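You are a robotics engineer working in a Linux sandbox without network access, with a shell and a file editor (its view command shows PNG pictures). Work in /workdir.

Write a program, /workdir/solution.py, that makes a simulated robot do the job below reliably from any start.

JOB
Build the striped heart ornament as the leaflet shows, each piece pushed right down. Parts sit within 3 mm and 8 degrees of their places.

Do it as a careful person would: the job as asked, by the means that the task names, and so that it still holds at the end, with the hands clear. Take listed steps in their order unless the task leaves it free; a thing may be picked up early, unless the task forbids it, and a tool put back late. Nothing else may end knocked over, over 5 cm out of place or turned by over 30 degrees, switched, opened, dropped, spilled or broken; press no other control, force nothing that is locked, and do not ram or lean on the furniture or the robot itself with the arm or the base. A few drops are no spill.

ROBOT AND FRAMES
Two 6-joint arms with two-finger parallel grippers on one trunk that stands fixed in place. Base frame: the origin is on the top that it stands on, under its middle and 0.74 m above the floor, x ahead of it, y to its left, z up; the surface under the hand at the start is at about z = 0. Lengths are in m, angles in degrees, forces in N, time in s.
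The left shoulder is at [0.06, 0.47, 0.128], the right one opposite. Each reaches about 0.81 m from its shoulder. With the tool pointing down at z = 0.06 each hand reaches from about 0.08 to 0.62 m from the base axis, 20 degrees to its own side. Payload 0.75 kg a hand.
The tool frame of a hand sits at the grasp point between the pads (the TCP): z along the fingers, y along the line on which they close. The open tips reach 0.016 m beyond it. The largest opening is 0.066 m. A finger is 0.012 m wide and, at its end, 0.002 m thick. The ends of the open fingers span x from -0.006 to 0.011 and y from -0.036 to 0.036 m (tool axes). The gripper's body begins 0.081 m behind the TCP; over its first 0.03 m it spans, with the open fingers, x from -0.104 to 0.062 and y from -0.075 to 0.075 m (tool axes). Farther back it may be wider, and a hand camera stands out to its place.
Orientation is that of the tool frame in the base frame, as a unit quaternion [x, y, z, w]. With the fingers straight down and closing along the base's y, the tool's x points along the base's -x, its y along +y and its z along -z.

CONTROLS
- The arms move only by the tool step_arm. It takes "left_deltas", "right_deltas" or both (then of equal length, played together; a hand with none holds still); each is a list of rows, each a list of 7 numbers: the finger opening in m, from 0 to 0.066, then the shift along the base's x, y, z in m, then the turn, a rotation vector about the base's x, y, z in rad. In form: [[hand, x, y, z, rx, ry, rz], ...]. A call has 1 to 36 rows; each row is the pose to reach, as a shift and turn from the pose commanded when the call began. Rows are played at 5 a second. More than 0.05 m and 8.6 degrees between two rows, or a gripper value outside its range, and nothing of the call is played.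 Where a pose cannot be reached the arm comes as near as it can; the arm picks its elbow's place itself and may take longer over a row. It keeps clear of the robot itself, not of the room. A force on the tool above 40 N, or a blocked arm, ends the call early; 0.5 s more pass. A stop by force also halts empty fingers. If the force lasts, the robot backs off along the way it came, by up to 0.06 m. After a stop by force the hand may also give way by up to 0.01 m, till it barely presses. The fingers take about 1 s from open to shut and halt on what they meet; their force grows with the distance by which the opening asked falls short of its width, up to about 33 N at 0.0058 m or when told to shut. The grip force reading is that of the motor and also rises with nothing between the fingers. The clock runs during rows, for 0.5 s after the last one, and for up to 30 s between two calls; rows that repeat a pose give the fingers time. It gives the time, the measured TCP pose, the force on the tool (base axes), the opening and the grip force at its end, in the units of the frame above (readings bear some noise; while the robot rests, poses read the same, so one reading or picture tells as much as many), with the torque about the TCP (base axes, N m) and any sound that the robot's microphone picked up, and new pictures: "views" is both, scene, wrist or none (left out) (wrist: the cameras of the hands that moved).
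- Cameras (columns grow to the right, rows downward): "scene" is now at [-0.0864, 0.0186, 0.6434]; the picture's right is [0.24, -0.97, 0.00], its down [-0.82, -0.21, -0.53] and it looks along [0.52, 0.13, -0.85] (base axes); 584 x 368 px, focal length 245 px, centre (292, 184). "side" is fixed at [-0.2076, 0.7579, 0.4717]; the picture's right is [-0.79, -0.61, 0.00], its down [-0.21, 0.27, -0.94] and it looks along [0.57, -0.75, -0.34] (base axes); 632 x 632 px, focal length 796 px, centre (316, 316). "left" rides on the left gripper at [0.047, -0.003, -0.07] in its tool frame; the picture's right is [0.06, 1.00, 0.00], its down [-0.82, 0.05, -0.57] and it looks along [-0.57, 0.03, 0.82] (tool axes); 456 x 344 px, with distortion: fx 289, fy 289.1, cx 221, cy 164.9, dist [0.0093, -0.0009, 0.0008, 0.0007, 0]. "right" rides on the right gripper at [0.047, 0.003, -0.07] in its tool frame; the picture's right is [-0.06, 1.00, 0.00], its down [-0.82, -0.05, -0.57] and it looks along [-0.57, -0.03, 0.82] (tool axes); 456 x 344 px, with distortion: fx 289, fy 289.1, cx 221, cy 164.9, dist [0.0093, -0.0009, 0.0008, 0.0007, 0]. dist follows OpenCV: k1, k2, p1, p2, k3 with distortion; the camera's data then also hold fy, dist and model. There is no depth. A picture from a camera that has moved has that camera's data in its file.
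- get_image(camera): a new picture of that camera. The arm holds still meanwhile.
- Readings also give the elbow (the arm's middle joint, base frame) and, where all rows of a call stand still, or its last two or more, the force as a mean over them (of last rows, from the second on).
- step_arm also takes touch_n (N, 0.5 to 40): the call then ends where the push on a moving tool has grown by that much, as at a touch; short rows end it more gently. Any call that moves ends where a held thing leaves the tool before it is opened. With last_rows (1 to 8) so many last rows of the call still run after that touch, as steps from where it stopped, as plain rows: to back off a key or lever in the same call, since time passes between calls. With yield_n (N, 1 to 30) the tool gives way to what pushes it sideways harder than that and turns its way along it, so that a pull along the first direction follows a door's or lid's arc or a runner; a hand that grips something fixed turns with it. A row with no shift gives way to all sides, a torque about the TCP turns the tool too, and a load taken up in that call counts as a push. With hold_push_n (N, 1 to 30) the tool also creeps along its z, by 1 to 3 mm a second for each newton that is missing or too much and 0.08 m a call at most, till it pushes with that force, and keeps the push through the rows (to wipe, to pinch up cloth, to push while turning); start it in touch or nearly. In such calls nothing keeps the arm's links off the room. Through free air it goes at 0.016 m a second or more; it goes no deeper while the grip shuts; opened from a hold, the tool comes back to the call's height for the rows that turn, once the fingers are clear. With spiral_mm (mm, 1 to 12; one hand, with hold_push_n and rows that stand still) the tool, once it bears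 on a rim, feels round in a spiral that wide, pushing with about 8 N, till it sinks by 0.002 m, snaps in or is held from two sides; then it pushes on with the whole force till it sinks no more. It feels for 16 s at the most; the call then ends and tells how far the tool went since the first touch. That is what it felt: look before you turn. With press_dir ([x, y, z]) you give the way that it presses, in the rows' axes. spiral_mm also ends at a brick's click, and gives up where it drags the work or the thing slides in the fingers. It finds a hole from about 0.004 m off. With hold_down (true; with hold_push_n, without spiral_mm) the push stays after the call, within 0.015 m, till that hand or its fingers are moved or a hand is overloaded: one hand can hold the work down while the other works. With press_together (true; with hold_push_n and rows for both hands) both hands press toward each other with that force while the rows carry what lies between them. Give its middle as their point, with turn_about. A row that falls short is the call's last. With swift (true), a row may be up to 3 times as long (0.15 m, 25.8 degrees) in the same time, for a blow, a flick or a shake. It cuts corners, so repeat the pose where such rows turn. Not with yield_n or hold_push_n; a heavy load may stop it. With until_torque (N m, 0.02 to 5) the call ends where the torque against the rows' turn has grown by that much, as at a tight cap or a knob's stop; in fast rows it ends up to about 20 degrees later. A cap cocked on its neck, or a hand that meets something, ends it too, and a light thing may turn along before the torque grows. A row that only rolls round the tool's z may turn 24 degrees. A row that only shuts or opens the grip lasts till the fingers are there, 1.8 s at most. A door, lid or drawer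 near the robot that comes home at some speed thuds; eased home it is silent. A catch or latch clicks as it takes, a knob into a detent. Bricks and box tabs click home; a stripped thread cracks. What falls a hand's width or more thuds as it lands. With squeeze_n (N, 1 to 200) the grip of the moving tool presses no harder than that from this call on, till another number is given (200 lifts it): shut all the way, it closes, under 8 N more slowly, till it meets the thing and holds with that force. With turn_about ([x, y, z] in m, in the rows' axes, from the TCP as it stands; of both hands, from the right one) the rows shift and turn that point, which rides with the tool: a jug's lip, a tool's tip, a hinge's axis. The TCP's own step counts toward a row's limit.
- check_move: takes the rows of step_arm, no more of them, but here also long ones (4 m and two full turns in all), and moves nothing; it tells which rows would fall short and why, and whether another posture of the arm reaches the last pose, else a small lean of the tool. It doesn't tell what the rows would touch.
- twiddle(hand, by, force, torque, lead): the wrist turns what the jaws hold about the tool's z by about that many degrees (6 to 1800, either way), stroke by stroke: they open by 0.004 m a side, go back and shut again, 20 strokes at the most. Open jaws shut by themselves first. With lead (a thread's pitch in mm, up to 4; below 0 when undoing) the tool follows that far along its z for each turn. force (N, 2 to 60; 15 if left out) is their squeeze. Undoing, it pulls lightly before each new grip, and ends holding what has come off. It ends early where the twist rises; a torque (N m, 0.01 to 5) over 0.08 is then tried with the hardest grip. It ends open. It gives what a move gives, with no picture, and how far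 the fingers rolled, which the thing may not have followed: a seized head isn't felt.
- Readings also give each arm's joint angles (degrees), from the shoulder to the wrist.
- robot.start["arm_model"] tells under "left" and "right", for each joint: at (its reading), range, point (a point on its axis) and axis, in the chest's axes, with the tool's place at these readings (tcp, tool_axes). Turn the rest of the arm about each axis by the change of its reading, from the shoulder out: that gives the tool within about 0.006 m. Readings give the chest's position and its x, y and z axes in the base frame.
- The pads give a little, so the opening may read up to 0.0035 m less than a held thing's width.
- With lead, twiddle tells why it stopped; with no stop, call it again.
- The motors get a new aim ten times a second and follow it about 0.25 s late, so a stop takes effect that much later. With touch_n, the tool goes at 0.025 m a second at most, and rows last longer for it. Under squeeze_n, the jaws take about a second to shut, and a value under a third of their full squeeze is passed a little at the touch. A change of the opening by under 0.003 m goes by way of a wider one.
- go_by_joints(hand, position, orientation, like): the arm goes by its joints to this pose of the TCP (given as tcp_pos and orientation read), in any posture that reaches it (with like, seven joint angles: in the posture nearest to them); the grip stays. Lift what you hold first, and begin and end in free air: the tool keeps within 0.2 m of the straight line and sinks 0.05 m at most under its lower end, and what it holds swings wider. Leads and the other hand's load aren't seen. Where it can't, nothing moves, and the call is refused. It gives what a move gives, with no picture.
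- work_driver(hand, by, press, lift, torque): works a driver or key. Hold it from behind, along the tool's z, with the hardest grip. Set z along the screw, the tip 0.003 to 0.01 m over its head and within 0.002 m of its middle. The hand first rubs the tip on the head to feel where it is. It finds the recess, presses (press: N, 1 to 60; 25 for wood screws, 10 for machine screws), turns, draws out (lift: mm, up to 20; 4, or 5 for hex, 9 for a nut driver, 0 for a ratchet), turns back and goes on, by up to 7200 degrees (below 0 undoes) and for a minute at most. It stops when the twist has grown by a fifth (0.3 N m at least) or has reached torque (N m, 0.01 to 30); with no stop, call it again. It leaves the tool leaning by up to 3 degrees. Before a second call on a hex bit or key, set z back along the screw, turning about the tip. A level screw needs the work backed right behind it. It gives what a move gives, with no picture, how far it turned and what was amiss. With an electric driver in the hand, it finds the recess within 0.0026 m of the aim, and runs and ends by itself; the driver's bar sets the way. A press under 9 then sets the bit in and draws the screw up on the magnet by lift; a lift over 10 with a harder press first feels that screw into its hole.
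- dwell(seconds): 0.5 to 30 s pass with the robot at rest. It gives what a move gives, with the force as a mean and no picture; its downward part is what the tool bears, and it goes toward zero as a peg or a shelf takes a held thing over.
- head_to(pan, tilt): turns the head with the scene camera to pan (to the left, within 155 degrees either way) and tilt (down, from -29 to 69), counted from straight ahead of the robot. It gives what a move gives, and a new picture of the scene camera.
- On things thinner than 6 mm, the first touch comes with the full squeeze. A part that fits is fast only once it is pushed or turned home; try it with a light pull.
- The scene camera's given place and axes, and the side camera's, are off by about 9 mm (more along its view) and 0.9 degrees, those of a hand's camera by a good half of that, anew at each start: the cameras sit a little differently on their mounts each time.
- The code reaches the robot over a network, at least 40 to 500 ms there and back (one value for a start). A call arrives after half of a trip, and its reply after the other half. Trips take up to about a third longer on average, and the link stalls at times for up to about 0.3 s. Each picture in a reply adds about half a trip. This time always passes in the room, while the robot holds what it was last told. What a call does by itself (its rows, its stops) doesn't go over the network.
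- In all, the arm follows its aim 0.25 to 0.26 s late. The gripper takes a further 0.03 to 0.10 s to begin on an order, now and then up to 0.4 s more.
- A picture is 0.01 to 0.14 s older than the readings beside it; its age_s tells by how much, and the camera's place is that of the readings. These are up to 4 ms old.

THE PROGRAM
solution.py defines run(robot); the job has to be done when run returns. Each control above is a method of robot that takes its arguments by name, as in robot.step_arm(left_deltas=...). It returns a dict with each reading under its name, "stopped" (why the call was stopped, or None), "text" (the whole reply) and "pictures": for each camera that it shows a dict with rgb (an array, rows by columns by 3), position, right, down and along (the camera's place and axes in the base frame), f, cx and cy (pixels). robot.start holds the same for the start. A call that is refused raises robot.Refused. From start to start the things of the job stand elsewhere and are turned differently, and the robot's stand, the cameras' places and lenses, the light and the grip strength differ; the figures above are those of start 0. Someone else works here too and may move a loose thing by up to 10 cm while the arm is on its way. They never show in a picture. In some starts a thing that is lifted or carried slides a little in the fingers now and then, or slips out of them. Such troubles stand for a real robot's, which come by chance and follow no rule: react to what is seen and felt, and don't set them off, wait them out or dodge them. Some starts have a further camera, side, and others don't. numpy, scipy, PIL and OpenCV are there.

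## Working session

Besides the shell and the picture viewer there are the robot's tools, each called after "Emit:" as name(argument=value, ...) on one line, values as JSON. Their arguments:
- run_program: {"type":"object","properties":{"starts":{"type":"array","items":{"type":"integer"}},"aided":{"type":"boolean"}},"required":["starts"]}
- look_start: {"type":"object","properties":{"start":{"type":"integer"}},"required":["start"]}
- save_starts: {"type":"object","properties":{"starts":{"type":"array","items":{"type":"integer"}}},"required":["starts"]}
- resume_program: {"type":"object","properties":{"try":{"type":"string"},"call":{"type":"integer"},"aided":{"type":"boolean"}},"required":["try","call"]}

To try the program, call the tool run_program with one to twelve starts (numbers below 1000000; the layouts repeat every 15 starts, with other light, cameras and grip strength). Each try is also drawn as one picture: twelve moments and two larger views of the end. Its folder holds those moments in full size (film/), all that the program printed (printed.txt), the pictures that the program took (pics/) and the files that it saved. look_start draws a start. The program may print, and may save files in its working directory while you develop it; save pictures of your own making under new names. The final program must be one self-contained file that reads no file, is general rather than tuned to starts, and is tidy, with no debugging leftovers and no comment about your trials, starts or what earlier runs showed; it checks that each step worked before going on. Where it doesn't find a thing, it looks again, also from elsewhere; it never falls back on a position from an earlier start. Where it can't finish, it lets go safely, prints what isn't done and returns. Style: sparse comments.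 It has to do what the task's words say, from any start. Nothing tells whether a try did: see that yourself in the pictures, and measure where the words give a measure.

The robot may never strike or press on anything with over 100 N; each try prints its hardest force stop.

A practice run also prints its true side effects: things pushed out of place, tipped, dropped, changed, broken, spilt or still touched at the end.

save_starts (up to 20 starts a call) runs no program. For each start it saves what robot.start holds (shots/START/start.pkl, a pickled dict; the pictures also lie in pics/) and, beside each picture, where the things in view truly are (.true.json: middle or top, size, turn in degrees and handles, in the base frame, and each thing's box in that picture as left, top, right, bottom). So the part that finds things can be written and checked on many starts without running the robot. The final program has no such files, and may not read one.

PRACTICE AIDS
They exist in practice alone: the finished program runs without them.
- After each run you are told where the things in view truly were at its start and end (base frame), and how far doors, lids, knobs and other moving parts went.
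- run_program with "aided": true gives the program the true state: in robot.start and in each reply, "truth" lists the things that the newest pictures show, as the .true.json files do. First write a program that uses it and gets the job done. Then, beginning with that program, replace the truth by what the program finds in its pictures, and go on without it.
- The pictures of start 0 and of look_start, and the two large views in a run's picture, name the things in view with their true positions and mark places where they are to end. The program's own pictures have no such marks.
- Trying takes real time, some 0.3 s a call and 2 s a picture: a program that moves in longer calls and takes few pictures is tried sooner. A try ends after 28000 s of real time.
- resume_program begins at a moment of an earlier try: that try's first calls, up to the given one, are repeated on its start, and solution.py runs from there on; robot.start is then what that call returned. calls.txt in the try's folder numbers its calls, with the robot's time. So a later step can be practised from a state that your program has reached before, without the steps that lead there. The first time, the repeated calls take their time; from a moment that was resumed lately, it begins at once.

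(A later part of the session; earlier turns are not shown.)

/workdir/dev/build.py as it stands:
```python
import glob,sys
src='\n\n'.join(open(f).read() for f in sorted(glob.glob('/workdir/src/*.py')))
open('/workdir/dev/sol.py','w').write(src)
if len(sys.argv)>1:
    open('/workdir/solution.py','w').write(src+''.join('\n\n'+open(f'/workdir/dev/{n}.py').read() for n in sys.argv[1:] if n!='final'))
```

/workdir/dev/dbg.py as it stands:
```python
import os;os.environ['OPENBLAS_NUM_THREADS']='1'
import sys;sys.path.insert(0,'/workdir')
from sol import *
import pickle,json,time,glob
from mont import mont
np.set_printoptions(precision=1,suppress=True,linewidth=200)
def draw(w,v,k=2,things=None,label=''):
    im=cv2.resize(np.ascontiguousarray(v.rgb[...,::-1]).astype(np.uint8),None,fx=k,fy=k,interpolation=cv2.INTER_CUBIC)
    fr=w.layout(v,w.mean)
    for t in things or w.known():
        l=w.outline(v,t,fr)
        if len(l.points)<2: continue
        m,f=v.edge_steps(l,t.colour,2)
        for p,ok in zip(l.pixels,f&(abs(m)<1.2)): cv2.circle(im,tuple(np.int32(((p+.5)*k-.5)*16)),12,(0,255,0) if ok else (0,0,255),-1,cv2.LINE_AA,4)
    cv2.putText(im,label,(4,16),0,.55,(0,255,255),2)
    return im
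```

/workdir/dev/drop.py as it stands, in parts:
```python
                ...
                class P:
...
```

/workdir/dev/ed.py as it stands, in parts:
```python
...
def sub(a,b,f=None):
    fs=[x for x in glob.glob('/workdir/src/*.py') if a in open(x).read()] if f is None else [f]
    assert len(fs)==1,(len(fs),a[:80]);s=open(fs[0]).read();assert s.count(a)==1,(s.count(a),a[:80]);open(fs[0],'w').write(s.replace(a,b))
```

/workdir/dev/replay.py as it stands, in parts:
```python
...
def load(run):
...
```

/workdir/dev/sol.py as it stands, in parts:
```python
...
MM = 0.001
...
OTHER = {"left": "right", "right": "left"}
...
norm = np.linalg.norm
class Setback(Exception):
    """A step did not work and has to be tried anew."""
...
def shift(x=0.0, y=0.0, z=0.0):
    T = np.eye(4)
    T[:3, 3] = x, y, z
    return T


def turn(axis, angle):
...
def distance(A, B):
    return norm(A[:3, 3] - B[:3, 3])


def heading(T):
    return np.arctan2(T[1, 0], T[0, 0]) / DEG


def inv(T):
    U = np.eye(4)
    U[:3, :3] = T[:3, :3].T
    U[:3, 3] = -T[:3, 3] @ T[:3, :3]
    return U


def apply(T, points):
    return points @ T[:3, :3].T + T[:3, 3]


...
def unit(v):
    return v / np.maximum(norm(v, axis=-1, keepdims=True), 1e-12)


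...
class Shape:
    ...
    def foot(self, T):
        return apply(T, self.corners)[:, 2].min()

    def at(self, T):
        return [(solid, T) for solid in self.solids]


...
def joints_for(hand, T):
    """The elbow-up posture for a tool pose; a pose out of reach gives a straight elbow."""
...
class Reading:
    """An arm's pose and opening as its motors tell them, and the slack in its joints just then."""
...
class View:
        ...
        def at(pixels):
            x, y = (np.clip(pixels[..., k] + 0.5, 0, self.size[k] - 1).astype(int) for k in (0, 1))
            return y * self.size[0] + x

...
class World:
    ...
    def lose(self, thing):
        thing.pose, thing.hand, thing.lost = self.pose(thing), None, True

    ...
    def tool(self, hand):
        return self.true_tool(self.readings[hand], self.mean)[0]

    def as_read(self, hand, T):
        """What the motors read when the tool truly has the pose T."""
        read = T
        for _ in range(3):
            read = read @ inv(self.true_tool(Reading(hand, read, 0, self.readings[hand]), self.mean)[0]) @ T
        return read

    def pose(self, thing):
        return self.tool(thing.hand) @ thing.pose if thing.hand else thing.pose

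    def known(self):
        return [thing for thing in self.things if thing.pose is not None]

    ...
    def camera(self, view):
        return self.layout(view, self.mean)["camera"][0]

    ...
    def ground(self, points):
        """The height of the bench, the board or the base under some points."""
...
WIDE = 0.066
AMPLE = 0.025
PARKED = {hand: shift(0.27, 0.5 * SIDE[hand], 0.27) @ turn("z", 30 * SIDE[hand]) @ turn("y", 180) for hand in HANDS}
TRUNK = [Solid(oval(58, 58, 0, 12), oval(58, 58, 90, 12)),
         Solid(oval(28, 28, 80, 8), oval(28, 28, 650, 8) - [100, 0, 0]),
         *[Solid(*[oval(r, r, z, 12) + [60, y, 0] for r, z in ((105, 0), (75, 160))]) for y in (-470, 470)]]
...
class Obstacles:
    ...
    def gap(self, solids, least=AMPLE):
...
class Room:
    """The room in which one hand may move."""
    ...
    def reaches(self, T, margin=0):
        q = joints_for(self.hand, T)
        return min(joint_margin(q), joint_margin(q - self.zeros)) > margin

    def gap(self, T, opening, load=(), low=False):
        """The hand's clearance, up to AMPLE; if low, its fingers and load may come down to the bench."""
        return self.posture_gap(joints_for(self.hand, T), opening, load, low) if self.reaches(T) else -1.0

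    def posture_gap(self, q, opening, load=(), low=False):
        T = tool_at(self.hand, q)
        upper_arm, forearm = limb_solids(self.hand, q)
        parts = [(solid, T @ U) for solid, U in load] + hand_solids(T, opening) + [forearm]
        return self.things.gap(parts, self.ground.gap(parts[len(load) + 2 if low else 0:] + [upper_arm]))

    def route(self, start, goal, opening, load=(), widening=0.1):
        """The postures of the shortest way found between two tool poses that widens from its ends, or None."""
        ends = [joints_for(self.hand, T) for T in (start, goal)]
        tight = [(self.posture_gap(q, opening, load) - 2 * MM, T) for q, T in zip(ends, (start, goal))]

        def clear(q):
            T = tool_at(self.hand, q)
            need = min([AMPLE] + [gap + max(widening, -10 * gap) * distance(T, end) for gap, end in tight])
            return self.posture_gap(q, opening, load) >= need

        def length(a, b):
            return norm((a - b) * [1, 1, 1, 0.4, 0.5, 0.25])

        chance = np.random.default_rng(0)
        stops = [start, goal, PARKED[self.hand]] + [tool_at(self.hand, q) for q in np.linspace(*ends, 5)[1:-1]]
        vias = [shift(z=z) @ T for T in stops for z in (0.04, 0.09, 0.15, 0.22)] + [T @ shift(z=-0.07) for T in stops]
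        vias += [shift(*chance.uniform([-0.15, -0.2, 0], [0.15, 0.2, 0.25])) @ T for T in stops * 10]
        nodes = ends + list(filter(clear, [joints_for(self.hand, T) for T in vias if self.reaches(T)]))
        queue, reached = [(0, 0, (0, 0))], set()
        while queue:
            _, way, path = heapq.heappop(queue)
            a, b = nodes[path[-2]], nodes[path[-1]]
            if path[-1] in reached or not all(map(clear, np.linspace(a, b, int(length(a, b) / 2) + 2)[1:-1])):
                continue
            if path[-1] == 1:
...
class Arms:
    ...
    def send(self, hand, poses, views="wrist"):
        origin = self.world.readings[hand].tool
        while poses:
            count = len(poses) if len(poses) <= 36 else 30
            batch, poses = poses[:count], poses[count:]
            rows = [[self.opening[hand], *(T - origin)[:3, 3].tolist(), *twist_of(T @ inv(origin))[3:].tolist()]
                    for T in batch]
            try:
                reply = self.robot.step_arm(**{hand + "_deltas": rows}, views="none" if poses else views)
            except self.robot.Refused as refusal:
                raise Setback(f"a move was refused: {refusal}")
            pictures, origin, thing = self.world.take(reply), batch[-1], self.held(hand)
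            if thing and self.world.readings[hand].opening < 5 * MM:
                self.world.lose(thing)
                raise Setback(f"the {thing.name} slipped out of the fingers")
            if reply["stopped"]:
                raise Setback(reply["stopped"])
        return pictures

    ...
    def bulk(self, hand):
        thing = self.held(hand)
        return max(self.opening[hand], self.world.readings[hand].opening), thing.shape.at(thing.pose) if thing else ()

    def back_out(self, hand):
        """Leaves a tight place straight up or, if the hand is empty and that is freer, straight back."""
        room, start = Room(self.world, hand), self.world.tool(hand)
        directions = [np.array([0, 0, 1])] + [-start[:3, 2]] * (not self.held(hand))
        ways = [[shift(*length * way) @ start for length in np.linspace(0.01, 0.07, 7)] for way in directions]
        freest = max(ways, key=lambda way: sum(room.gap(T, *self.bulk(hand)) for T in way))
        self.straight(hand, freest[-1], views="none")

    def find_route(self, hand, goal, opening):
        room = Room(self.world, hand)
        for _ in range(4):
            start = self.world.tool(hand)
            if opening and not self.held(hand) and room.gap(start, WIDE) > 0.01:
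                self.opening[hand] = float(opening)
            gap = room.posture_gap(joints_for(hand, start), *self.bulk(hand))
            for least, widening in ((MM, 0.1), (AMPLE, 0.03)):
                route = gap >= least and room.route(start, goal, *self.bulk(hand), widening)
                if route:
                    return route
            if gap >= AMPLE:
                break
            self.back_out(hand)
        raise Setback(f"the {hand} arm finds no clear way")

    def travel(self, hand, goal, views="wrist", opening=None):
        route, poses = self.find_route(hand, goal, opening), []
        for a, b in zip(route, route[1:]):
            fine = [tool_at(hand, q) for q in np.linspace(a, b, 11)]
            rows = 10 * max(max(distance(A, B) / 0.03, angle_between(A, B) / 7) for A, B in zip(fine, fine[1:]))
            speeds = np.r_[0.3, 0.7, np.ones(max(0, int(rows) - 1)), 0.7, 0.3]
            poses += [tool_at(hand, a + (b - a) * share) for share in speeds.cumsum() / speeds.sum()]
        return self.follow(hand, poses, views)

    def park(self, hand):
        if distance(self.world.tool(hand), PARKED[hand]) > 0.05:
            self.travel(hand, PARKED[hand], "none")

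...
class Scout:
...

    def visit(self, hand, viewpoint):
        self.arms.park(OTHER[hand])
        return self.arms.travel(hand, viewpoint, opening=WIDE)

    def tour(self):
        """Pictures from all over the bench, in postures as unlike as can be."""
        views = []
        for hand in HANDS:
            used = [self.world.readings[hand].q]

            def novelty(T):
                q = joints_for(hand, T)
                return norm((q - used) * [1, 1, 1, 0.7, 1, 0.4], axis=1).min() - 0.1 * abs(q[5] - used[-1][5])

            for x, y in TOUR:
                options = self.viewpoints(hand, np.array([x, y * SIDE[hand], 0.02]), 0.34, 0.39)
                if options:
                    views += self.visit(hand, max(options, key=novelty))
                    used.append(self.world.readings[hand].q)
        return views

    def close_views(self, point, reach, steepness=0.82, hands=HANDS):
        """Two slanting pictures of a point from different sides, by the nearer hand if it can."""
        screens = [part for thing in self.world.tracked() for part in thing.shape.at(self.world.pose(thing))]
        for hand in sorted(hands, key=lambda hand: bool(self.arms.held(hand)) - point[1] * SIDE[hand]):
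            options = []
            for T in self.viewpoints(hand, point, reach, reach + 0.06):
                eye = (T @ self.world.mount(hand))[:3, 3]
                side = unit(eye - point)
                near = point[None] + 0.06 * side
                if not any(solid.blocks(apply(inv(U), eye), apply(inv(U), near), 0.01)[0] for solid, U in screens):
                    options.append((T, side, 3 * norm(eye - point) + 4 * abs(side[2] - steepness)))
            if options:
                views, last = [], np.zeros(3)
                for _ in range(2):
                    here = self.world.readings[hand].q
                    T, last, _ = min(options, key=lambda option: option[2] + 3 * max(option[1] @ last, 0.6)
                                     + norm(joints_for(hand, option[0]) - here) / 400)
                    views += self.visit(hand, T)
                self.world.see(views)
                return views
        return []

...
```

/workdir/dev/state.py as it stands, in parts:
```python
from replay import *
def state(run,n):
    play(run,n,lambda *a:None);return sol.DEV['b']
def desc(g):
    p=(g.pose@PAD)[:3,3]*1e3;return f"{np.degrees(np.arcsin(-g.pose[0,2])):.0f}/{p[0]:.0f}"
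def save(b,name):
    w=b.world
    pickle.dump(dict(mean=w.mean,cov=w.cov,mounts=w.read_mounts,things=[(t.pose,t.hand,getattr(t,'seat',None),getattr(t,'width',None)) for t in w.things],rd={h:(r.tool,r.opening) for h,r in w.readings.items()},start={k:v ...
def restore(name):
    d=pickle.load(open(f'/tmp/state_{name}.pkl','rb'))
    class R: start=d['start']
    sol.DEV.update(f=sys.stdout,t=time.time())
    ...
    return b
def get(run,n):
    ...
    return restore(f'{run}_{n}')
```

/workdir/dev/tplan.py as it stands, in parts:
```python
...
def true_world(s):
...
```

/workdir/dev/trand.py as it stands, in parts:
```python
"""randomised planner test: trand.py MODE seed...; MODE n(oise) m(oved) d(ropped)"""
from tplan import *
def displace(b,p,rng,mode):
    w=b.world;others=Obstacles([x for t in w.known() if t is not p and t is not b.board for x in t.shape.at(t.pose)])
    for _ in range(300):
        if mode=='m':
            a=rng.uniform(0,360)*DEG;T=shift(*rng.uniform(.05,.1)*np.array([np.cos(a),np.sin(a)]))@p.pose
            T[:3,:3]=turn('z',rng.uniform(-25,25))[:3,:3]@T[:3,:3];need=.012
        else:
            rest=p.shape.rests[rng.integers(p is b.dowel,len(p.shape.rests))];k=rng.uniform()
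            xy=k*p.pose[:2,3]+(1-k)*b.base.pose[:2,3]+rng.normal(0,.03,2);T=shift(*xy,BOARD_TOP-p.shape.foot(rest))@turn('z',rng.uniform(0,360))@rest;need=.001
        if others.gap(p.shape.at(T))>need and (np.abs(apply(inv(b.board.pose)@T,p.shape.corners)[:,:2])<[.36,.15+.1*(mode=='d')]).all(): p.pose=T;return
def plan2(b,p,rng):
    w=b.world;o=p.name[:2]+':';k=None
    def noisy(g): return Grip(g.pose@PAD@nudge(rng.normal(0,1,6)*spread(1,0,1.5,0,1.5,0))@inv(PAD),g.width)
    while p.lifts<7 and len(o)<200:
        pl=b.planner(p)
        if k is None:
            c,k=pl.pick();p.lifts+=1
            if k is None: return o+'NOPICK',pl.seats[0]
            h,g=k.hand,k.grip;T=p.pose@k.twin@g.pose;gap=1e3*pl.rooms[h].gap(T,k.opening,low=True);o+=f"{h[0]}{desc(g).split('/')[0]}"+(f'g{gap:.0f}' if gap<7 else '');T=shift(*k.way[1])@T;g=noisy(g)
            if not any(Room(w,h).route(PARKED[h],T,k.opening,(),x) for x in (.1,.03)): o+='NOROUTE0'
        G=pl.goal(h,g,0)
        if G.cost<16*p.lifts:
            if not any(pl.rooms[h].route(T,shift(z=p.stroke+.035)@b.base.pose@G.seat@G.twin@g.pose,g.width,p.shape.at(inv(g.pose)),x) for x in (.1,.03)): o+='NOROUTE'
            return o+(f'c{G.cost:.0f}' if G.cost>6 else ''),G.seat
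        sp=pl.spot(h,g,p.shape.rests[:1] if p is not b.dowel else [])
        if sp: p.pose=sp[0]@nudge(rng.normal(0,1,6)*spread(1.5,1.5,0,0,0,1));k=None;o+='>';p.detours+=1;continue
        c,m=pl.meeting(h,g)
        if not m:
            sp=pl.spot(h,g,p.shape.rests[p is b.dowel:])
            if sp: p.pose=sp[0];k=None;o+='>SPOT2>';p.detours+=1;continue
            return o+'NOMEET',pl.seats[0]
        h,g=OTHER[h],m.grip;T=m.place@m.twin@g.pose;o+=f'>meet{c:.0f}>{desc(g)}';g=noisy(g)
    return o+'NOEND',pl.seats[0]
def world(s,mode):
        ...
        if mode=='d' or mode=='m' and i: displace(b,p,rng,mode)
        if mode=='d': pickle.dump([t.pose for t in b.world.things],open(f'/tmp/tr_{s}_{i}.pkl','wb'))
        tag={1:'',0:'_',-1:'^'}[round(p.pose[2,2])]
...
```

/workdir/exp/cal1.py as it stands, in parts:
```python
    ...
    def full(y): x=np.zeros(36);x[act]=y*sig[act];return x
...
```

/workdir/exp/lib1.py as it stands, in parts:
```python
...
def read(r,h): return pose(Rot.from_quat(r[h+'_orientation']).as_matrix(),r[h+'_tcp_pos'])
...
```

View /workdir/runs/023_start82/film.png

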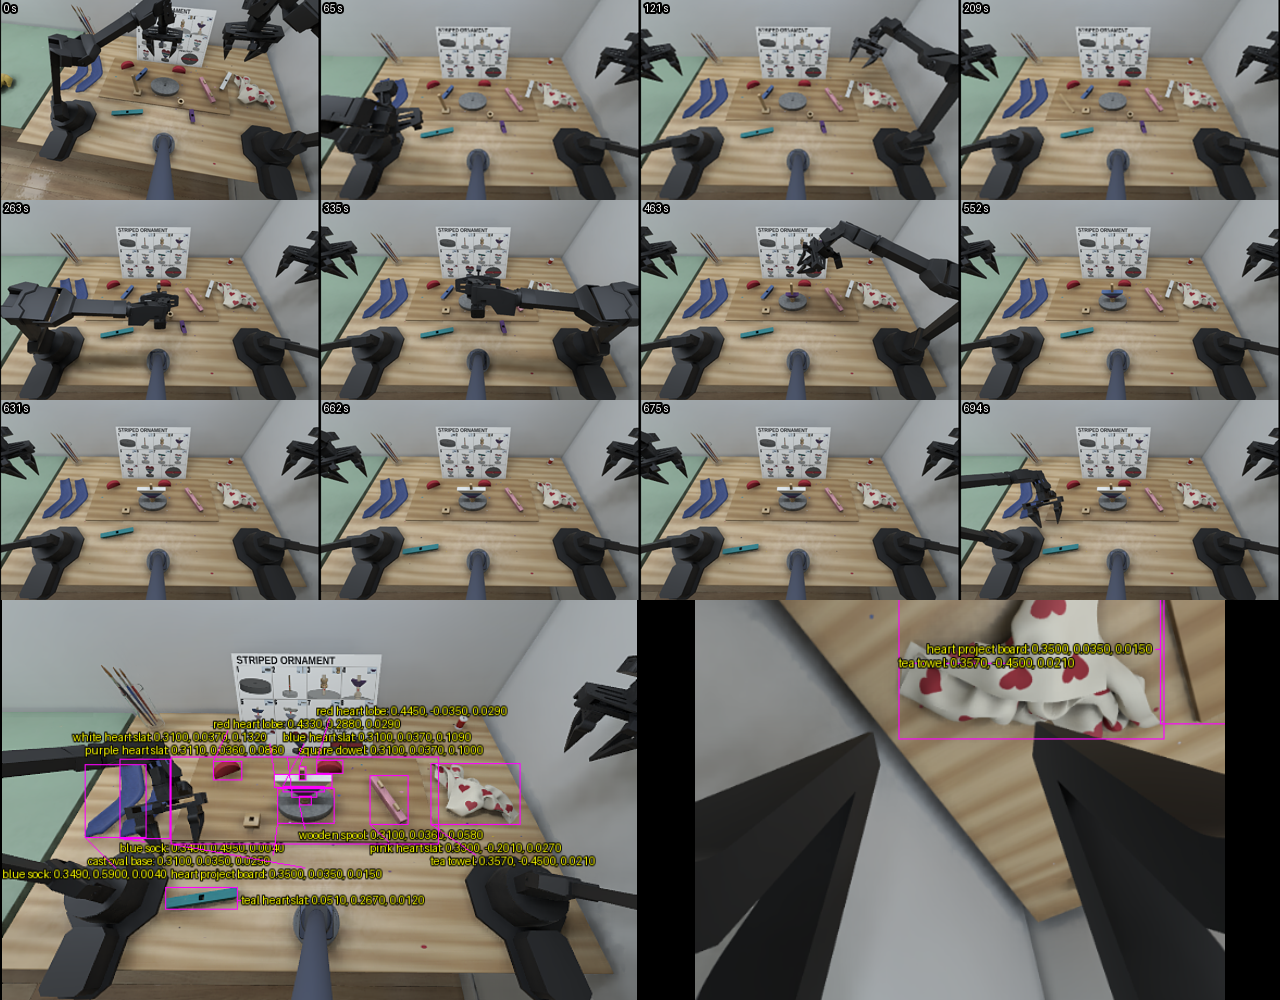

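```bash
cd /workdir/dev; cat > t6.py <<'E'
from state import *
np.set_printoptions(precision=1,suppress=True,linewidth=200)
for n in (32,36,246,251):
    b=get('023_start82',n);w=b.world;h='left';room=Room(w,h);T=w.tool(h);q=joints_for(h,T)
    print(n,T[:3,3]*1e3,q,w.readings[h].q,'gap',room.posture_gap(q,*b.arms.bulk(h)),room.reaches(T))
    print('  do',b.dowel.pose[:3,3]*1e3,b.dowel.hand, 'te',None if b.pieces[5].pose is None else b.pieces[5].pose[:3,3])
b=get('023_start82',251);w=b.world
def visit(h,T):
    room=Room(w,h);q=joints_for(h,T)
    r=room.route(w.tool(h),T,WIDE)
    print('visit',h,T[:3,3]*1e3,q,room.gap(T,WIDE),r and len(r));w.readings[h]=Reading(h,w.as_read(h,T),WIDE);return []
b.visit=visit;w.see=lambda *a:None
w.readings['left']=Reading('left',PARKED['left'],WIDE)
b.close_views(np.array([.051,.267,.012]),.23)
E
python3 t6.py
```

```text
32 [264.4 184.3 198.6] [-38.8  21.   80.2 -32.2 117.3 -43.7] [-39.4  22.   78.9 -32.2 117.5 -44.5] gap 0.01589412094510488 True
  do [257.  183.8 196.3] None te [0.1 0.2 0. ]
36 [262.8 181.6 260.1] [-39.   19.4  70.8 -36.5 125.6 -51.5] [-39.6  20.4  69.4 -36.5 125.7 -52.3] gap 0.024971598431216244 False
  do [257.  183.8 196.3] None te [0.1 0.2 0. ]
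246 [125.8 319.1 129.1] [-18.6 -14.7 143.2 -37.7  92.8 -36.1] [-20.3 -13.8 142.6 -38.2  91.9 -36.8] gap 0.02308751332115809 True
  do [308.6  41.9  99.5] None te None
251 [137.2 302.3 131.9] [-28.5  -6.9 133.9 -33.8  95.5 -33.2] [-29.7  -5.9 133.1 -34.   95.  -33.8] gap 0.025 True
  do [308.6  41.9  99.5] None te None
visit left [128.9 311.1 127.3] [-20.1 -12.4 142.2 -39.   92.1 -36.2] 0.025 2
visit left [-12.8 204.2 127.3] [-116.3   20.9   98.    16.7  113.7   17.9] 0.025 None
```

```bash
cd /workdir/dev; cat ed.py; cat moved.py; python3 moved.py 2>&1 | tail -40 | cut -c1-200
```

```text
import glob
def sub(a,b,f=None):
    fs=[x for x in glob.glob('/workdir/src/*.py') if a in open(x).read()] if f is None else [f]
    assert len(fs)==1,(len(fs),a[:80]);s=open(fs[0]).read();assert s.count(a)==1,(s.count(a),a[:80]);open(fs[0],'w').write(s.replace(a,b))
"""python3 moved.py RUN...: things that moved between replies while not held"""
import pickle,glob,sys,numpy as np
np.set_printoptions(precision=0,suppress=True,linewidth=200)
def load(run):
    f=open(glob.glob(f'/workdir/runs/*{run}/log.pkl')[0],'rb');L=[]
    try:
        while True: L.append(pickle.load(f))
    except (EOFError,pickle.UnpicklingError): return L
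if __name__=='__main__':
  for run in sys.argv[1:]:
    L=load(run);last={};print('--',run)
    for n,(m,kw,r) in enumerate(L):
        tcps=[np.array(r[h+'_tcp_pos']) for h in ('left','right') if h+'_tcp_pos' in r] or tcps
        for t in r.get('truth') or []:
            if 'corners' in t or 'brush' in t['name'] or 'lobe' in t['name']: continue
            c=np.array(t['centre']);k=t['name'];near=min(np.linalg.norm(c-p) for p in tcps)<.09
            if k in last and np.linalg.norm(c-last[k][1])>(.0015 if 'base' in k or 'board' in k else .004) and not (near or last[k][3]) : print(last[k][0],n,k,last[k][1]*1e3,(c-last[k][1])*1e3,t['yaw']-last[k][2],t['tilt'],r.get('clock'))
            last[k]=n,c,t['yaw'],near and 'base' not in k
```

```bash
cd /workdir/dev; python3 moved.py $(ls ../runs | while read r; do [ -f ../runs/$r/log.pkl ] && echo $r; done) 2>&1 | grep -v "^--" | cut -c1-140 | head -60; cat > t7.py <<'E'
from tplan import *
for s in range(15):
    b=true_world(s)
    print(s,*[f"{p.name[:2]}({p.pose[0,3]*1e3:.0f},{p.pose[1,3]*1e3:.0f},{p.pose[2,3]*1e3:.0f})" for p in b.pieces[1:]])
E
python3 t7.py
```

```text
Traceback (most recent call last):
  File "/workdir/dev/moved.py", line 12, in <module>
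    for n,(m,kw,r) in enumerate(L):
          ^^^^^^^^
ValueError: too many values to unpack (expected 3)
0 sp(85,-46,17) pu(427,-118,20) bl(446,345,20) wh(561,-259,12) te(188,229,13) pi(228,-293,20) fi(310,256,29) se(203,62,29)
1 sp(294,-135,26) pu(277,-303,20) bl(377,303,20) wh(440,-200,20) te(216,285,20) pi(370,-259,20) fi(447,263,29) se(431,19,29)
2 sp(317,-82,26) pu(237,-103,20) bl(287,277,20) wh(432,-137,20) te(440,255,20) pi(370,-205,20) fi(85,189,20) se(206,-255,29)
3 sp(258,-225,26) pu(260,-295,20) bl(346,182,20) wh(399,-154,20) te(410,356,20) pi(221,47,20) fi(253,286,29) se(422,-34,29)
4 sp(440,60,26) pu(217,-25,20) bl(333,198,20) wh(417,-171,20) te(445,310,20) pi(297,-307,20) fi(326,338,29) se(135,-133,20)
5 sp(458,-78,26) pu(367,-281,20) bl(351,369,20) wh(377,-192,20) te(396,263,20) pi(228,-243,20) fi(215,247,29) se(181,126,26)
6 sp(337,171,26) pu(256,-227,20) bl(394,244,20) wh(360,-86,20) te(454,165,20) pi(157,-147,17) fi(197,320,29) se(450,-159,29)
7 sp(223,-60,26) pu(162,-126,12) bl(374,188,20) wh(403,-309,20) te(130,205,12) pi(330,-201,20) fi(433,288,29) se(445,-35,29)
8 sp(306,195,26) pu(437,-16,20) bl(273,266,20) wh(172,-81,18) te(457,345,20) pi(264,-249,20) fi(410,124,29) se(183,172,26)
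9 sp(452,39,26) pu(443,-71,20) bl(344,323,20) wh(482,-254,20) te(448,172,20) pi(350,-166,20) fi(243,312,29) se(237,-214,29)
10 sp(360,-208,26) pu(462,-286,20) bl(217,153,20) wh(167,-125,11) te(448,207,20) pi(332,-285,20) fi(298,267,29) se(446,-72,29)
11 sp(423,122,26) pu(239,-188,20) bl(438,306,20) wh(464,-252,20) te(236,349,20) pi(432,-61,20) fi(236,276,29) se(181,130,26)
12 sp(212,-152,26) pu(170,52,11) bl(334,211,20) wh(209,-257,20) te(446,156,20) pi(370,-205,20) fi(103,33,20) se(494,-238,29)
13 sp(437,87,26) pu(274,-285,20) bl(233,374,20) wh(440,-200,20) te(425,288,20) pi(370,-205,20) fi(481,316,29) se(309,192,29)
14 sp(316,-274,26) pu(248,-226,20) bl(411,269,20) wh(461,-177,20) te(208,325,20) pi(280,-104,20) fi(207,147,29) se(451,57,29)
```

```bash
cd /workdir/dev; python3 moved.py $(ls ../runs | awk '$0>"013"' | while read r; do [ -f ../runs/$r/log.pkl ] && echo $r; done) 2>&1 | cut -c1-140 | awk '/^--/{r=$2;next}{print r,$0}' | head -70
```

```text
016_start31 35 36 square dowel [255. 180.  90.] [-12.   0.  -1.] 0.0 10 207.3
016_start43 44 45 wooden spool [437.  87.  26.] [44. 23.  0.] -5.0 0 216.6
016_start43 44 45 purple heart slat [ 274. -285.   21.] [ 8. 42.  0.] -6.0 0 216.6
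016_start43 44 45 blue heart slat [233. 374.  21.] [72. 42.  0.] -6.0 0 216.6
016_start43 44 45 white heart slat [ 440. -200.   21.] [15. 24.  0.] -6.0 0 216.6
016_start43 44 45 teal heart slat [425. 288.  21.] [63. 24.  0.] -6.0 0 216.6
016_start43 44 45 pink heart slat [ 370. -205.   27.] [15. 31.  0.] -6.0 0 216.6
016_start43 44 48 cast oval base [310.  35.  25.] [39. 36.  0.] -6.0 0 233.7
016_start43 44 48 heart project board [350.  35.  15.] [39. 32.  0.] -6.0 0 233.7
016_start43 44 49 striped ornament leaflet [596.  35. 133.] [37. -3.  0.] -6.0 0 238.1
017_start62 377 378 white heart slat [313.  34. 133.] [-4.  2. -1.] -1.0 0 1010.4
017_start71 89 90 wooden spool [423. 122.  26.] [ -7. -78.   0.] 8.0 0 294.1
023_start81 59 60 blue heart slat [394. 244.  21.] [-32.  49.   0.] 0.0 0 236.7
023_start82 240 241 teal heart slat [130. 205.  12.] [-52.  39.   0.] -4.0 0 637.9
023_start82 241 242 teal heart slat [ 78. 244.  12.] [-27.  23.   0.] 0.0 0 640.8
```

```bash
cd /workdir/runs; for r in $(ls | awk '$0>"013"'); do [ -f $r/log.txt ] && awk -v r=$r '/== grasp/{g=1;first=""} /SETBACK the .* (is not where|has shifted)/{print r,$0; want=1} want&&/identify/{print "     ",$0; want=0}' $r/log.txt; done | cut -c1-170
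```

```text
014_start1 26 SETBACK the dowel is not where it was
      31    identify do -> 0.352 do[-86.8 251.5  30.5] lean[-20.1  53.6] yaw-72.5 T[-55 145  90] t0 y0
014_start7 421 SETBACK the purple slat is not where it was
      426    identify pu -> 0.915 pu[-167.3 -232.9   11.2] lean[-0.   0.1] yaw86.0 T[-168 -232   12] t0 y86
014_start7 564 SETBACK the pink slat is not where it was
      569    identify pi -> 0.345 pi[217.4 -97.2  13.9] lean[56.6 -1.2] yaw-1.2 T[  20 -236   21] t0 y-65
015_start1 237 SETBACK the teal slat is not where it was
      242    identify te -> 0.996 te[  0.7 276.9  20.6] lean[-0.2 -0.2] yaw39.3 T[  1 277  21] t0 y39
015_start10 90 SETBACK the dowel is not where it was
      95    identify do -> 0.407 do[313.7 221.3  41.3] lean[57.2  1.1] yaw7.0 T[-49 139  90] t7 y0
016_start31 37 SETBACK the dowel is not where it was
      47    identify do -> 0.000 do[-105.7  161.2    8.3] lean[-3.6 57. ] yaw-66.9 T[-49 146  90] t5 y0
016_start43 38 SETBACK the dowel is not where it was
      51    identify do -> 0.000 do[-63.  243.8  17.7] lean[ 8.5 56.2] yaw4.6 T[-46 144  90] t7 y-6
016_start45 117 SETBACK the purple slat is not where it was
      122    identify pu -> 0.953 pu[  44.1 -118.8   19. ] lean[ 0.1 -0.1] yaw-21.0 T[  44 -119   21] t0 y-21
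017_start62 124 SETBACK the purple slat is not where it was
      130    identify pu -> 0.988 pu[ -72.1 -101.2   19.5] lean[-0.5 -0.3] yaw27.6 T[ -72 -101   21] t0 y28
017_start71 90 SETBACK the spool is not where it was
      98    identify sp -> 0.808 sp[106.3   9.9  26.7] lean[ 0.6 -0.6] yaw88.1 T[106   9  26] t0 y-29
023_start77 311 SETBACK the first red lobe is not where it was
      317    identify r1 -> 0.937 r1[-243.3  211.8   19.8] lean[-0.1 -0.1] yaw-49.9 T[-243  212   20] t0 y-50
023_start82 241 SETBACK the teal slat is not where it was
023_start86 258 SETBACK the pink slat is not where it was
      264    identify pi -> 0.879 pi[121.8 -96.9  20.7] lean[ 0.4 -0.3] yaw-2.3 T[122 -96  21] t0 y-2
```

```bash
cd /workdir/dev; cat > e.py <<'E'
from ed import sub
sub('''    def route(self, start, goal, opening, load=(), widening=0.1):
''','''    def route(self, start, goal, opening, load=(), widening=0.1, wanted=AMPLE):
''')
sub('''need = min([AMPLE] + [gap''','''need = min([wanted] + [gap''')
sub('''    def find_route(self, hand, goal, opening):
        room = Room(self.world, hand)
        for _ in range(4):
''','''    def find_route(self, hand, goals, opening):
        room = Room(self.world, hand)
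        for wanted in (AMPLE, AMPLE, AMPLE, 0.016, 0.01):
''')
sub('''            for least, widening in ((MM, 0.1), (AMPLE, 0.03)):
                route = gap >= least and room.route(start, goal, *self.bulk(hand), widening)
                if route:
                    return route
            if gap >= AMPLE:
                break
            self.back_out(hand)
''','''            for goal, (least, widening) in itertools.product(goals, ((MM, 0.1), (wanted, 0.03))):
                route = gap >= least and room.route(start, goal, *self.bulk(hand), widening, wanted)
                if route:
                    return route
            if gap < wanted:
                self.back_out(hand)
''')
sub('''    def travel(self, hand, goal, views="wrist", opening=None):
        route, poses = self.find_route(hand, goal, opening), []
''','''    def travel(self, hand, *goals, views="wrist", opening=None):
        """Goes to the first of the goals that there is a way to."""
        route, poses = self.find_route(hand, goals, opening), []
''')
sub('''self.travel(hand, PARKED[hand], "none")''','''self.travel(hand, PARKED[hand], views="none")''')
sub('''        chance = np.random.default_rng(0)
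        stops =''','''        stops =''')
sub('''shift(*chance.uniform([-0.15, -0.2, 0], [0.15, 0.2, 0.25]))''','''shift(*CHANCE.uniform([-0.15, -0.2, 0], [0.15, 0.2, 0.25]))''')
sub('''AMPLE = 0.025
''','''AMPLE = 0.025
CHANCE = np.random.default_rng(0)
''')
sub('''    def visit(self, hand, viewpoint):
        self.arms.park(OTHER[hand])
        return self.arms.travel(hand, viewpoint, opening=WIDE)
''','''    def visit(self, hand, ranked):
        self.arms.park(OTHER[hand])
        return self.arms.travel(hand, *ranked[:9:2], opening=WIDE)
''')
sub('''self.visit(hand, max(options, key=novelty))''','''self.visit(hand, sorted(options, key=novelty, reverse=True))''')
sub('''                    T, last, _ = min(options, key=lambda option: option[2] + 3 * max(option[1] @ last, 0.6)
                                     + norm(joints_for(hand, option[0]) - here) / 400)
                    views += self.visit(hand, T)
''','''                    options.sort(key=lambda option: option[2] + 3 * max(option[1] @ last, 0.6)
                                 + norm(joints_for(hand, option[0]) - here) / 400)
                    views += self.visit(hand, [option[0] for option in options])
                    last = unit(self.world.camera(views[-1])[:3, 3] - point)
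''')
sub('''                self.world.lose(thing)
                raise Setback(f"the {thing.name} slipped out of the fingers")''','''                self.world.lose(thing)
                thing.pose[2, 3] += self.world.ground(thing.pose[None, :3, 3])[0] - thing.shape.foot(thing.pose)
                raise Setback(f"the {thing.name} slipped out of the fingers")''')
s=open('trand.py').read()
s=s.replace('''        if others.gap(p.shape.at(T))>need and (np.abs(apply(inv(b.board.pose)@T,p.shape.corners)[:,:2])<[.36,.15+.1*(mode=='d')]).all(): p.pose=T;return''',
'''        on=(np.abs(apply(inv(b.board.pose)@T,p.shape.corners)[:,:2])<[.36,.15+.1*(mode=='d')]).all(1)
        if mode=='m':
            if p.shape.foot(T)<.004:
                ok=not on.any() and Obstacles([(s,np.eye(4)) for s in TRUNK]).gap(p.shape.at(T))>.02 and abs(T[1,3])<.36
                if abs(T[2,2])>.5: T=shift(*T[:2,3],-p.shape.foot(np.eye(4)))@turn('z',heading(T))
            else: ok=on.all()
        else: ok=on.all()
        if ok and others.gap(p.shape.at(T))>need: p.pose=T;return''')
s=s.replace("if mode=='d': pickle.dump([t.pose for t in b.world.things],open(f'/tmp/tr_{s}_{i}.pkl','wb'))","pickle.dump([t.pose for t in b.world.things],open(f'/tmp/tr{mode}_{s}_{i}.pkl','wb'))")
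s=s.replace("k.opening,(),x) for x in (.1,.03))","k.opening,(),*x) for x in RT)").replace("inv(g.pose)),x) for x in (.1,.03))","inv(g.pose)),*x) for x in RT)").replace("def displace","RT=((.1,.025),(.03,.025),(.03,.016),(.03,.01))\ndef displace")
open('trand.py','w').write(s)
E
python3 e.py; python3 build.py; (python3 trand.py m $(seq 0 2 43) > /tmp/trand_m0.txt 2>&1 &); timeout 570 python3 trand.py m $(seq 1 2 43) > /tmp/trand_m1.txt 2>&1; cat /tmp/trand_m[01].txt
```

```text
0 do:l50 sp:l-0>l50 pu:r40 bl:l30 wh:NOPICK te:l30 pi:r30 fi:l30 se:r30 19
2 do:l50 sp:r50 pu:l40 bl:l20 wh:r30 te:l30 pi:r30 fi:r30 se:l30 8
4 do:l50 sp:l50 pu:r40 bl:l30 wh:r-30>r30 te:l30 pi:r30 fi:l30 se:r40 6
6 do:l50 sp:l50 pu:r40 bl:l30 wh:l40 te:r30 pi:r30 fi:l30 se:r30 9
8 do:l50 sp:l52 pu:l-15>l40 bl:l30 wh:r30>r30 te:l30 pi:r30 fi:l30 se:NOPICK 14
10 do:r50 sp:r-0>r50 pu:r-30>r40 bl:l30 _wh:r30>meet2>30/0 te:l30 pi:r20 fi:l30 se:NOPICK 116
12 do:l50 sp:l50 _pu:r30>meet4>50/20 bl:l30 wh:r30 te:l30 pi:r30 fi:r30 se:l30 36
14 do:l50 sp:r50 pu:r-15>r40 bl:l20 wh:r30 te:l30 pi:r30 fi:l30 se:l40 9
16 [EARLY se 9] do:l50 sp:l50 pu:r30c6 bl:l20 wh:r30g7 te:l30 pi:r30 fi:l30 se:l30 8
18 do:l50 sp:r50 pu:r-0>r40 bl:l30 wh:r30 te:l30 pi:r30 fi:r20 se:l30 14
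20 do:l50 sp:l50 pu:r-15>r40 bl:l30 wh:r30 te:l30 pi:r30 fi:l30 se:l30 5
22 do:l50 sp:r25>l50 pu:l-45>l40 bl:l30 wh:r30 te:l20 pi:r30 fi:r30 se:l30 42
24 do:l50 sp:l-0>l50 pu:l-15>l40 bl:l30 wh:r30 te:l30 pi:r30 fi:r30 se:l30 36
26 do:l50 sp:l52 pu:r40 bl:l30 wh:r30 te:l30 pi:r30 fi:l30 se:l30 7
28 [EARLY se 3] do:l50 sp:l25>l50 pu:r40 bl:l30 wh:r20 te:l30 pi:r20 fi:l30 se:l30 20
30 do:l50 sp:l-0>l50 pu:r40 bl:l30 wh:r20 te:l30 pi:r30 fi:r30 se:l30 12
32 do:l50 sp:r50 pu:r40 bl:l30 wh:r30 te:l30 pi:r30 fi:r30 se:l30 5
34 do:l50 sp:l52 pu:r40 bl:l30 wh:r30 te:l30 pi:r30 fi:l30 se:l30 8
36 do:l50 sp:l50 pu:r-15>r40 bl:l30 wh:l40>r30 te:l30 pi:r30 fi:r30 se:l40g5 7
38 do:l50 sp:l-0>l50 pu:l-15>r40 bl:l30 wh:l20 te:l20 pi:r30 fi:l30 se:l-15>l30 37
1 [EARLY se 9] do:l50 sp:l50 pu:r30c10 bl:l30 wh:r30 te:l20 pi:r30 fi:l20 se:l20 9
3 do:l50 sp:r50 pu:r-45>r40 bl:l30 wh:r30 te:l30 pi:r30 fi:l-15>l30 se:l30 20
5 do:l50 sp:l50 pu:r-15>r40 bl:l20 wh:r30 te:l20 pi:r30 fi:l30 se:l30 8
7 do:l50 sp:l50 pu:r40 bl:l20 wh:r30 te:l20 pi:r30 fi:l20 se:r30 8
9 do:l50 sp:r50 pu:r-15>r40 bl:l30 wh:r10>r30 te:l30 pi:r30 fi:l20 se:r30 8
11 do:l50 sp:l-0>l50 pu:r30c6 bl:l20 wh:r30 te:l20 pi:r30 fi:l30 se:l30 40
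13 [EARLY se 3] do:l50 sp:l-0>l50 pu:r40 bl:l30 wh:l40 te:l30 pi:r30 fi:l30 se:l30 42
15 do:l50 sp:l-0>r52 pu:r40 bl:l30 wh:NOPICK te:l20 pi:r30 fi:l30 se:r30 26
17 do:l50 sp:r25g3>l50 pu:r40 bl:l20 wh:r20 te:l30 pi:r30 fi:l30 se:r40 16
19 do:l50 sp:r25>l50 pu:r40 bl:l30 wh:r20 te:l30 pi:r30 fi:r30 se:l30 40
21 do:l50 sp:l50 pu:r30c15 bl:l30 wh:r30 te:l30 pi:r30 fi:l20 se:r30 5
23 do:l50 sp:l-0>l50 pu:r-0>r40 bl:l20 wh:r-15>r30 te:l30 pi:r30 fi:l30 se:l30 39
25 do:r50 sp:r52 pu:r-30>r40 bl:l30 _wh:l-15>meet4>60/12 te:l30 pi:r30 fi:r30 se:l40 59
27 do:l50 sp:r50 _pu:l30>meet4>50/20 bl:l20 wh:r30 te:l30 pi:r30 fi:l30 se:r30 29
29 do:l50 sp:r50 pu:r30c10 bl:l30 wh:r30 te:l20 pi:r30 fi:l30 se:l30 7
31 [EARLY se 9] do:l50 sp:l50 pu:r40 bl:l20 wh:r30 te:l30 pi:r30 fi:l30 se:l30 9
33 do:l50 sp:l50 pu:r40 bl:l30 wh:r30 te:l20 pi:r40 fi:r30 se:l30 13
35 do:l50 sp:l52 pu:r40 bl:l10 wh:r30 te:l30 pi:r40 fi:l30 se:l30 5
37 do:l50 sp:r25>r50 pu:r40 bl:l30 wh:r30 te:l30 pi:r30 fi:l30 se:r40 41
39 do:l50 sp:l50 pu:l-15>r40 bl:l30 wh:r30 te:l30 pi:r30 fi:l30 se:r-45>r40 8
41 do:l50 sp:l50 pu:r30>r40 bl:l40 wh:r30 te:l20 pi:r30 fi:l30 se:l30 8
43 [EARLY se 3] do:l50 sp:l-0>r50 pu:r40 bl:l20 wh:l40>r30 te:l20 pi:r30 fi:l30 se:l30 43
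```

```bash
cd /workdir/dev; cat > top.py <<'E'
"""top.py MODE_SEED_I ...: top views of saved trand cases -> v/top.png"""
from trand import *
def case(name):
    mode,s,i=name.split('_');s,i=int(s),int(i);rng,b=world(s,mode)
    for t,T in zip(b.world.things,pickle.load(open(f'/tmp/tr{name}.pkl','rb'))): t.pose=T
    for p in b.pieces[:i]: p.seat=min(p.seats,key=lambda S:distance(b.base.pose@S,p.pose))
    return rng,b,b.pieces[i]
def top(b,p,label='',extra=()):
    im=np.full((360,480,3),255,np.uint8)
    def px(P): return np.c_[240-P[:,1]*500,350-P[:,0]*500].astype(np.int32)
    def poly(s,T,c): cv2.polylines(im,[cv2.convexHull(px(apply(T,s.corners)))],True,c,1,cv2.LINE_AA)
    for s in TRUNK: poly(s,np.eye(4),(150,150,150))
    for t in b.world.known():
        for s,T in t.shape.at(t.pose): poly(s,T,(0,0,255) if t is p else (0,0,0))
    for s,T in extra: poly(s,T,(0,160,0))
    cv2.putText(im,label,(5,15),0,.5,(0,0,0));return im
def sheet(ims,f='/workdir/v/top.png',n=3):
    while len(ims)%n: ims.append(ims[0]*0)
    cv2.imwrite(f,np.vstack([np.hstack(ims[k:k+n]) for k in range(0,len(ims),n)]))
if __name__=='__main__': sheet([top(*case(n)[1:],n) for n in sys.argv[1:]])
E
(python3 trand.py d $(seq 0 2 19) > /tmp/trand_d0.txt 2>&1 &); timeout 570 python3 trand.py d $(seq 1 2 19) > /tmp/trand_d1.txt 2>&1; cat /tmp/trand_d[01].txt
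```

```text
0 _do:l72 sp:r50 ^pu:r10>meet4>50/20 _bl:l10>meet2>30/12 ^wh:r-15>meet2>40/12 te:l20 _pi:r10>meet6>60/12 ^fi:l10>meet2>30/12 se:NOPICK 46
2 _do:l60c8 _sp:r70>meet5>56/-4 _pu:r20>meet5>50/20 _bl:l10>meet2>30/12 ^wh:r-0>meet2>30/12 ^te:l-0>meet2>30/12 _pi:r10>meet6>60/12 fi:r30 se:l30 46
4 _do:r50g7 sp:l25>r50 _pu:l10>meet5>40/20 _bl:l-0>meet2>30/12 ^wh:r-0>meet2>30/12 te:l20 ^pi:r-0>meet2>30/12 fi:l30 se:r30 41
6 _do:r50c8 _sp:l56 _pu:r40>meet3>50/20 _bl:l-0>meet2>30/12 wh:r40 te:l30 _pi:r-15>meet7>20/45>l30 _fi:NOPICK se:r30 15
8 _do:l60g7c8 _sp:l56 pu:l-15>l40 ^bl:l-0>meet2>30/12 ^wh:l40>meet2>30/12 ^te:l-0>meet2>30/12 pi:r30 fi:r30 ^se:l10>meet2>30/12 36
10 _do:r50 sp:r25>l52 _pu:r40>meet4>50/20 ^bl:l-0>meet2>30/12 _wh:r10>meet2>30/12 te:l30 pi:r40 ^fi:l10g6>meet9>60/22 _se:r10>meet5>40/22 133
12 _do:l60g6 _sp:r70>meet6>56/-4 pu:l40 bl:l20>l30 wh:r30 te:l30g4>l30 _pi:r10>meet7>40/12 ^fi:r-0>meet2>40/12 se:l30 41
1 [EARLY se 9] _do:r72c8 _sp:r56 _pu:r40>meet4>50/20 _bl:l10>meet2>30/12 wh:r30 ^te:l-0>meet2>30/12 _pi:r10>meet5>30/12 fi:l30 _se:l-45>meet4>40/22 44
3 _do:l60c8 _sp:r56 pu:r30>r40 _bl:l10>meet2>30/12 ^wh:r-0>meet2>30/12 _te:l40>meet2>30/12 ^pi:r30>meet2>30/0 _fi:r-45>meet4>40/22 se:l20 50
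5 _do:l60c8 sp:r50 ^pu:r40>meet5>50/20 bl:l20 ^wh:r-0>meet2>30/12 _te:l20>meet2>30/12 ^pi:r-0>meet2>30/12 fi:l30 ^se:l10>meet2>30/12 38
7 _do:l72c8 sp:l50 ^pu:r10>meet3>50/20 ^bl:l20>meet2>30/12 ^wh:r10>meet2>30/12 ^te:l20>meet2>30/12 pi:r30 ^fi:l20>meet2>30/12 se:r-15>r40 39
9 _do:l72c8 sp:r25>l50 pu:r-15>r40 ^bl:NOPICK ^wh:r-0>meet2>30/12 te:l30 _pi:r30>meet7>20/45>r30 ^fi:l10>meet2>30/12 _se:r40>meet4>30/22 48
11 _do:NOPICK sp:l-0>l50 pu:r40 bl:l30 ^wh:r-15>meet2>40/12 _te:l20g3>meet2>30/12 _pi:r10>meet5>30/12 fi:NOPICK _se:l-30>meet4>40/22 47
13 [EARLY se 3] _do:l50c8 _sp:l56 ^pu:l30g6>meet4>40/20 ^bl:l-15g5>meet2>60/12 ^wh:r30>meet2>30/12 ^te:l40>meet2>30/12 pi:r30 ^fi:l10>meet2>30/12 se:l30 27
15 _do:NOPICK _sp:r56 _pu:r10>meet5>50/20 bl:l-0>l30 ^wh:r-15>meet2>50/12 _te:r30>meet2>30/12 ^pi:r-0>meet2>30/12 fi:l30 _se:l-45>meet4>30/22 30
17 _do:l50 sp:r25>l50 ^pu:r10>meet4>50/20 _bl:l10>meet2>30/12 _wh:r10>meet2>30/12 ^te:l-0>meet2>30/12 ^pi:r20>meet2>30/12 _fi:NOPICK _se:r40>meet4>30/22 58
19 _do:r50 _sp:r56 ^pu:r10>meet4>50/20 bl:l30 _wh:r-0>meet2>30/12 te:l20 ^pi:r10>meet2>30/12 ^fi:r10>meet2>30/12 _se:l40>meet4>40/22 28
```

```bash
cd /workdir/dev; python3 top.py m_0_4 m_15_4 m_8_8 m_10_8 d_0_8 d_6_7 d_9_3 d_11_0 d_11_7 d_15_0 d_17_7
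```

```text
(no output)
```

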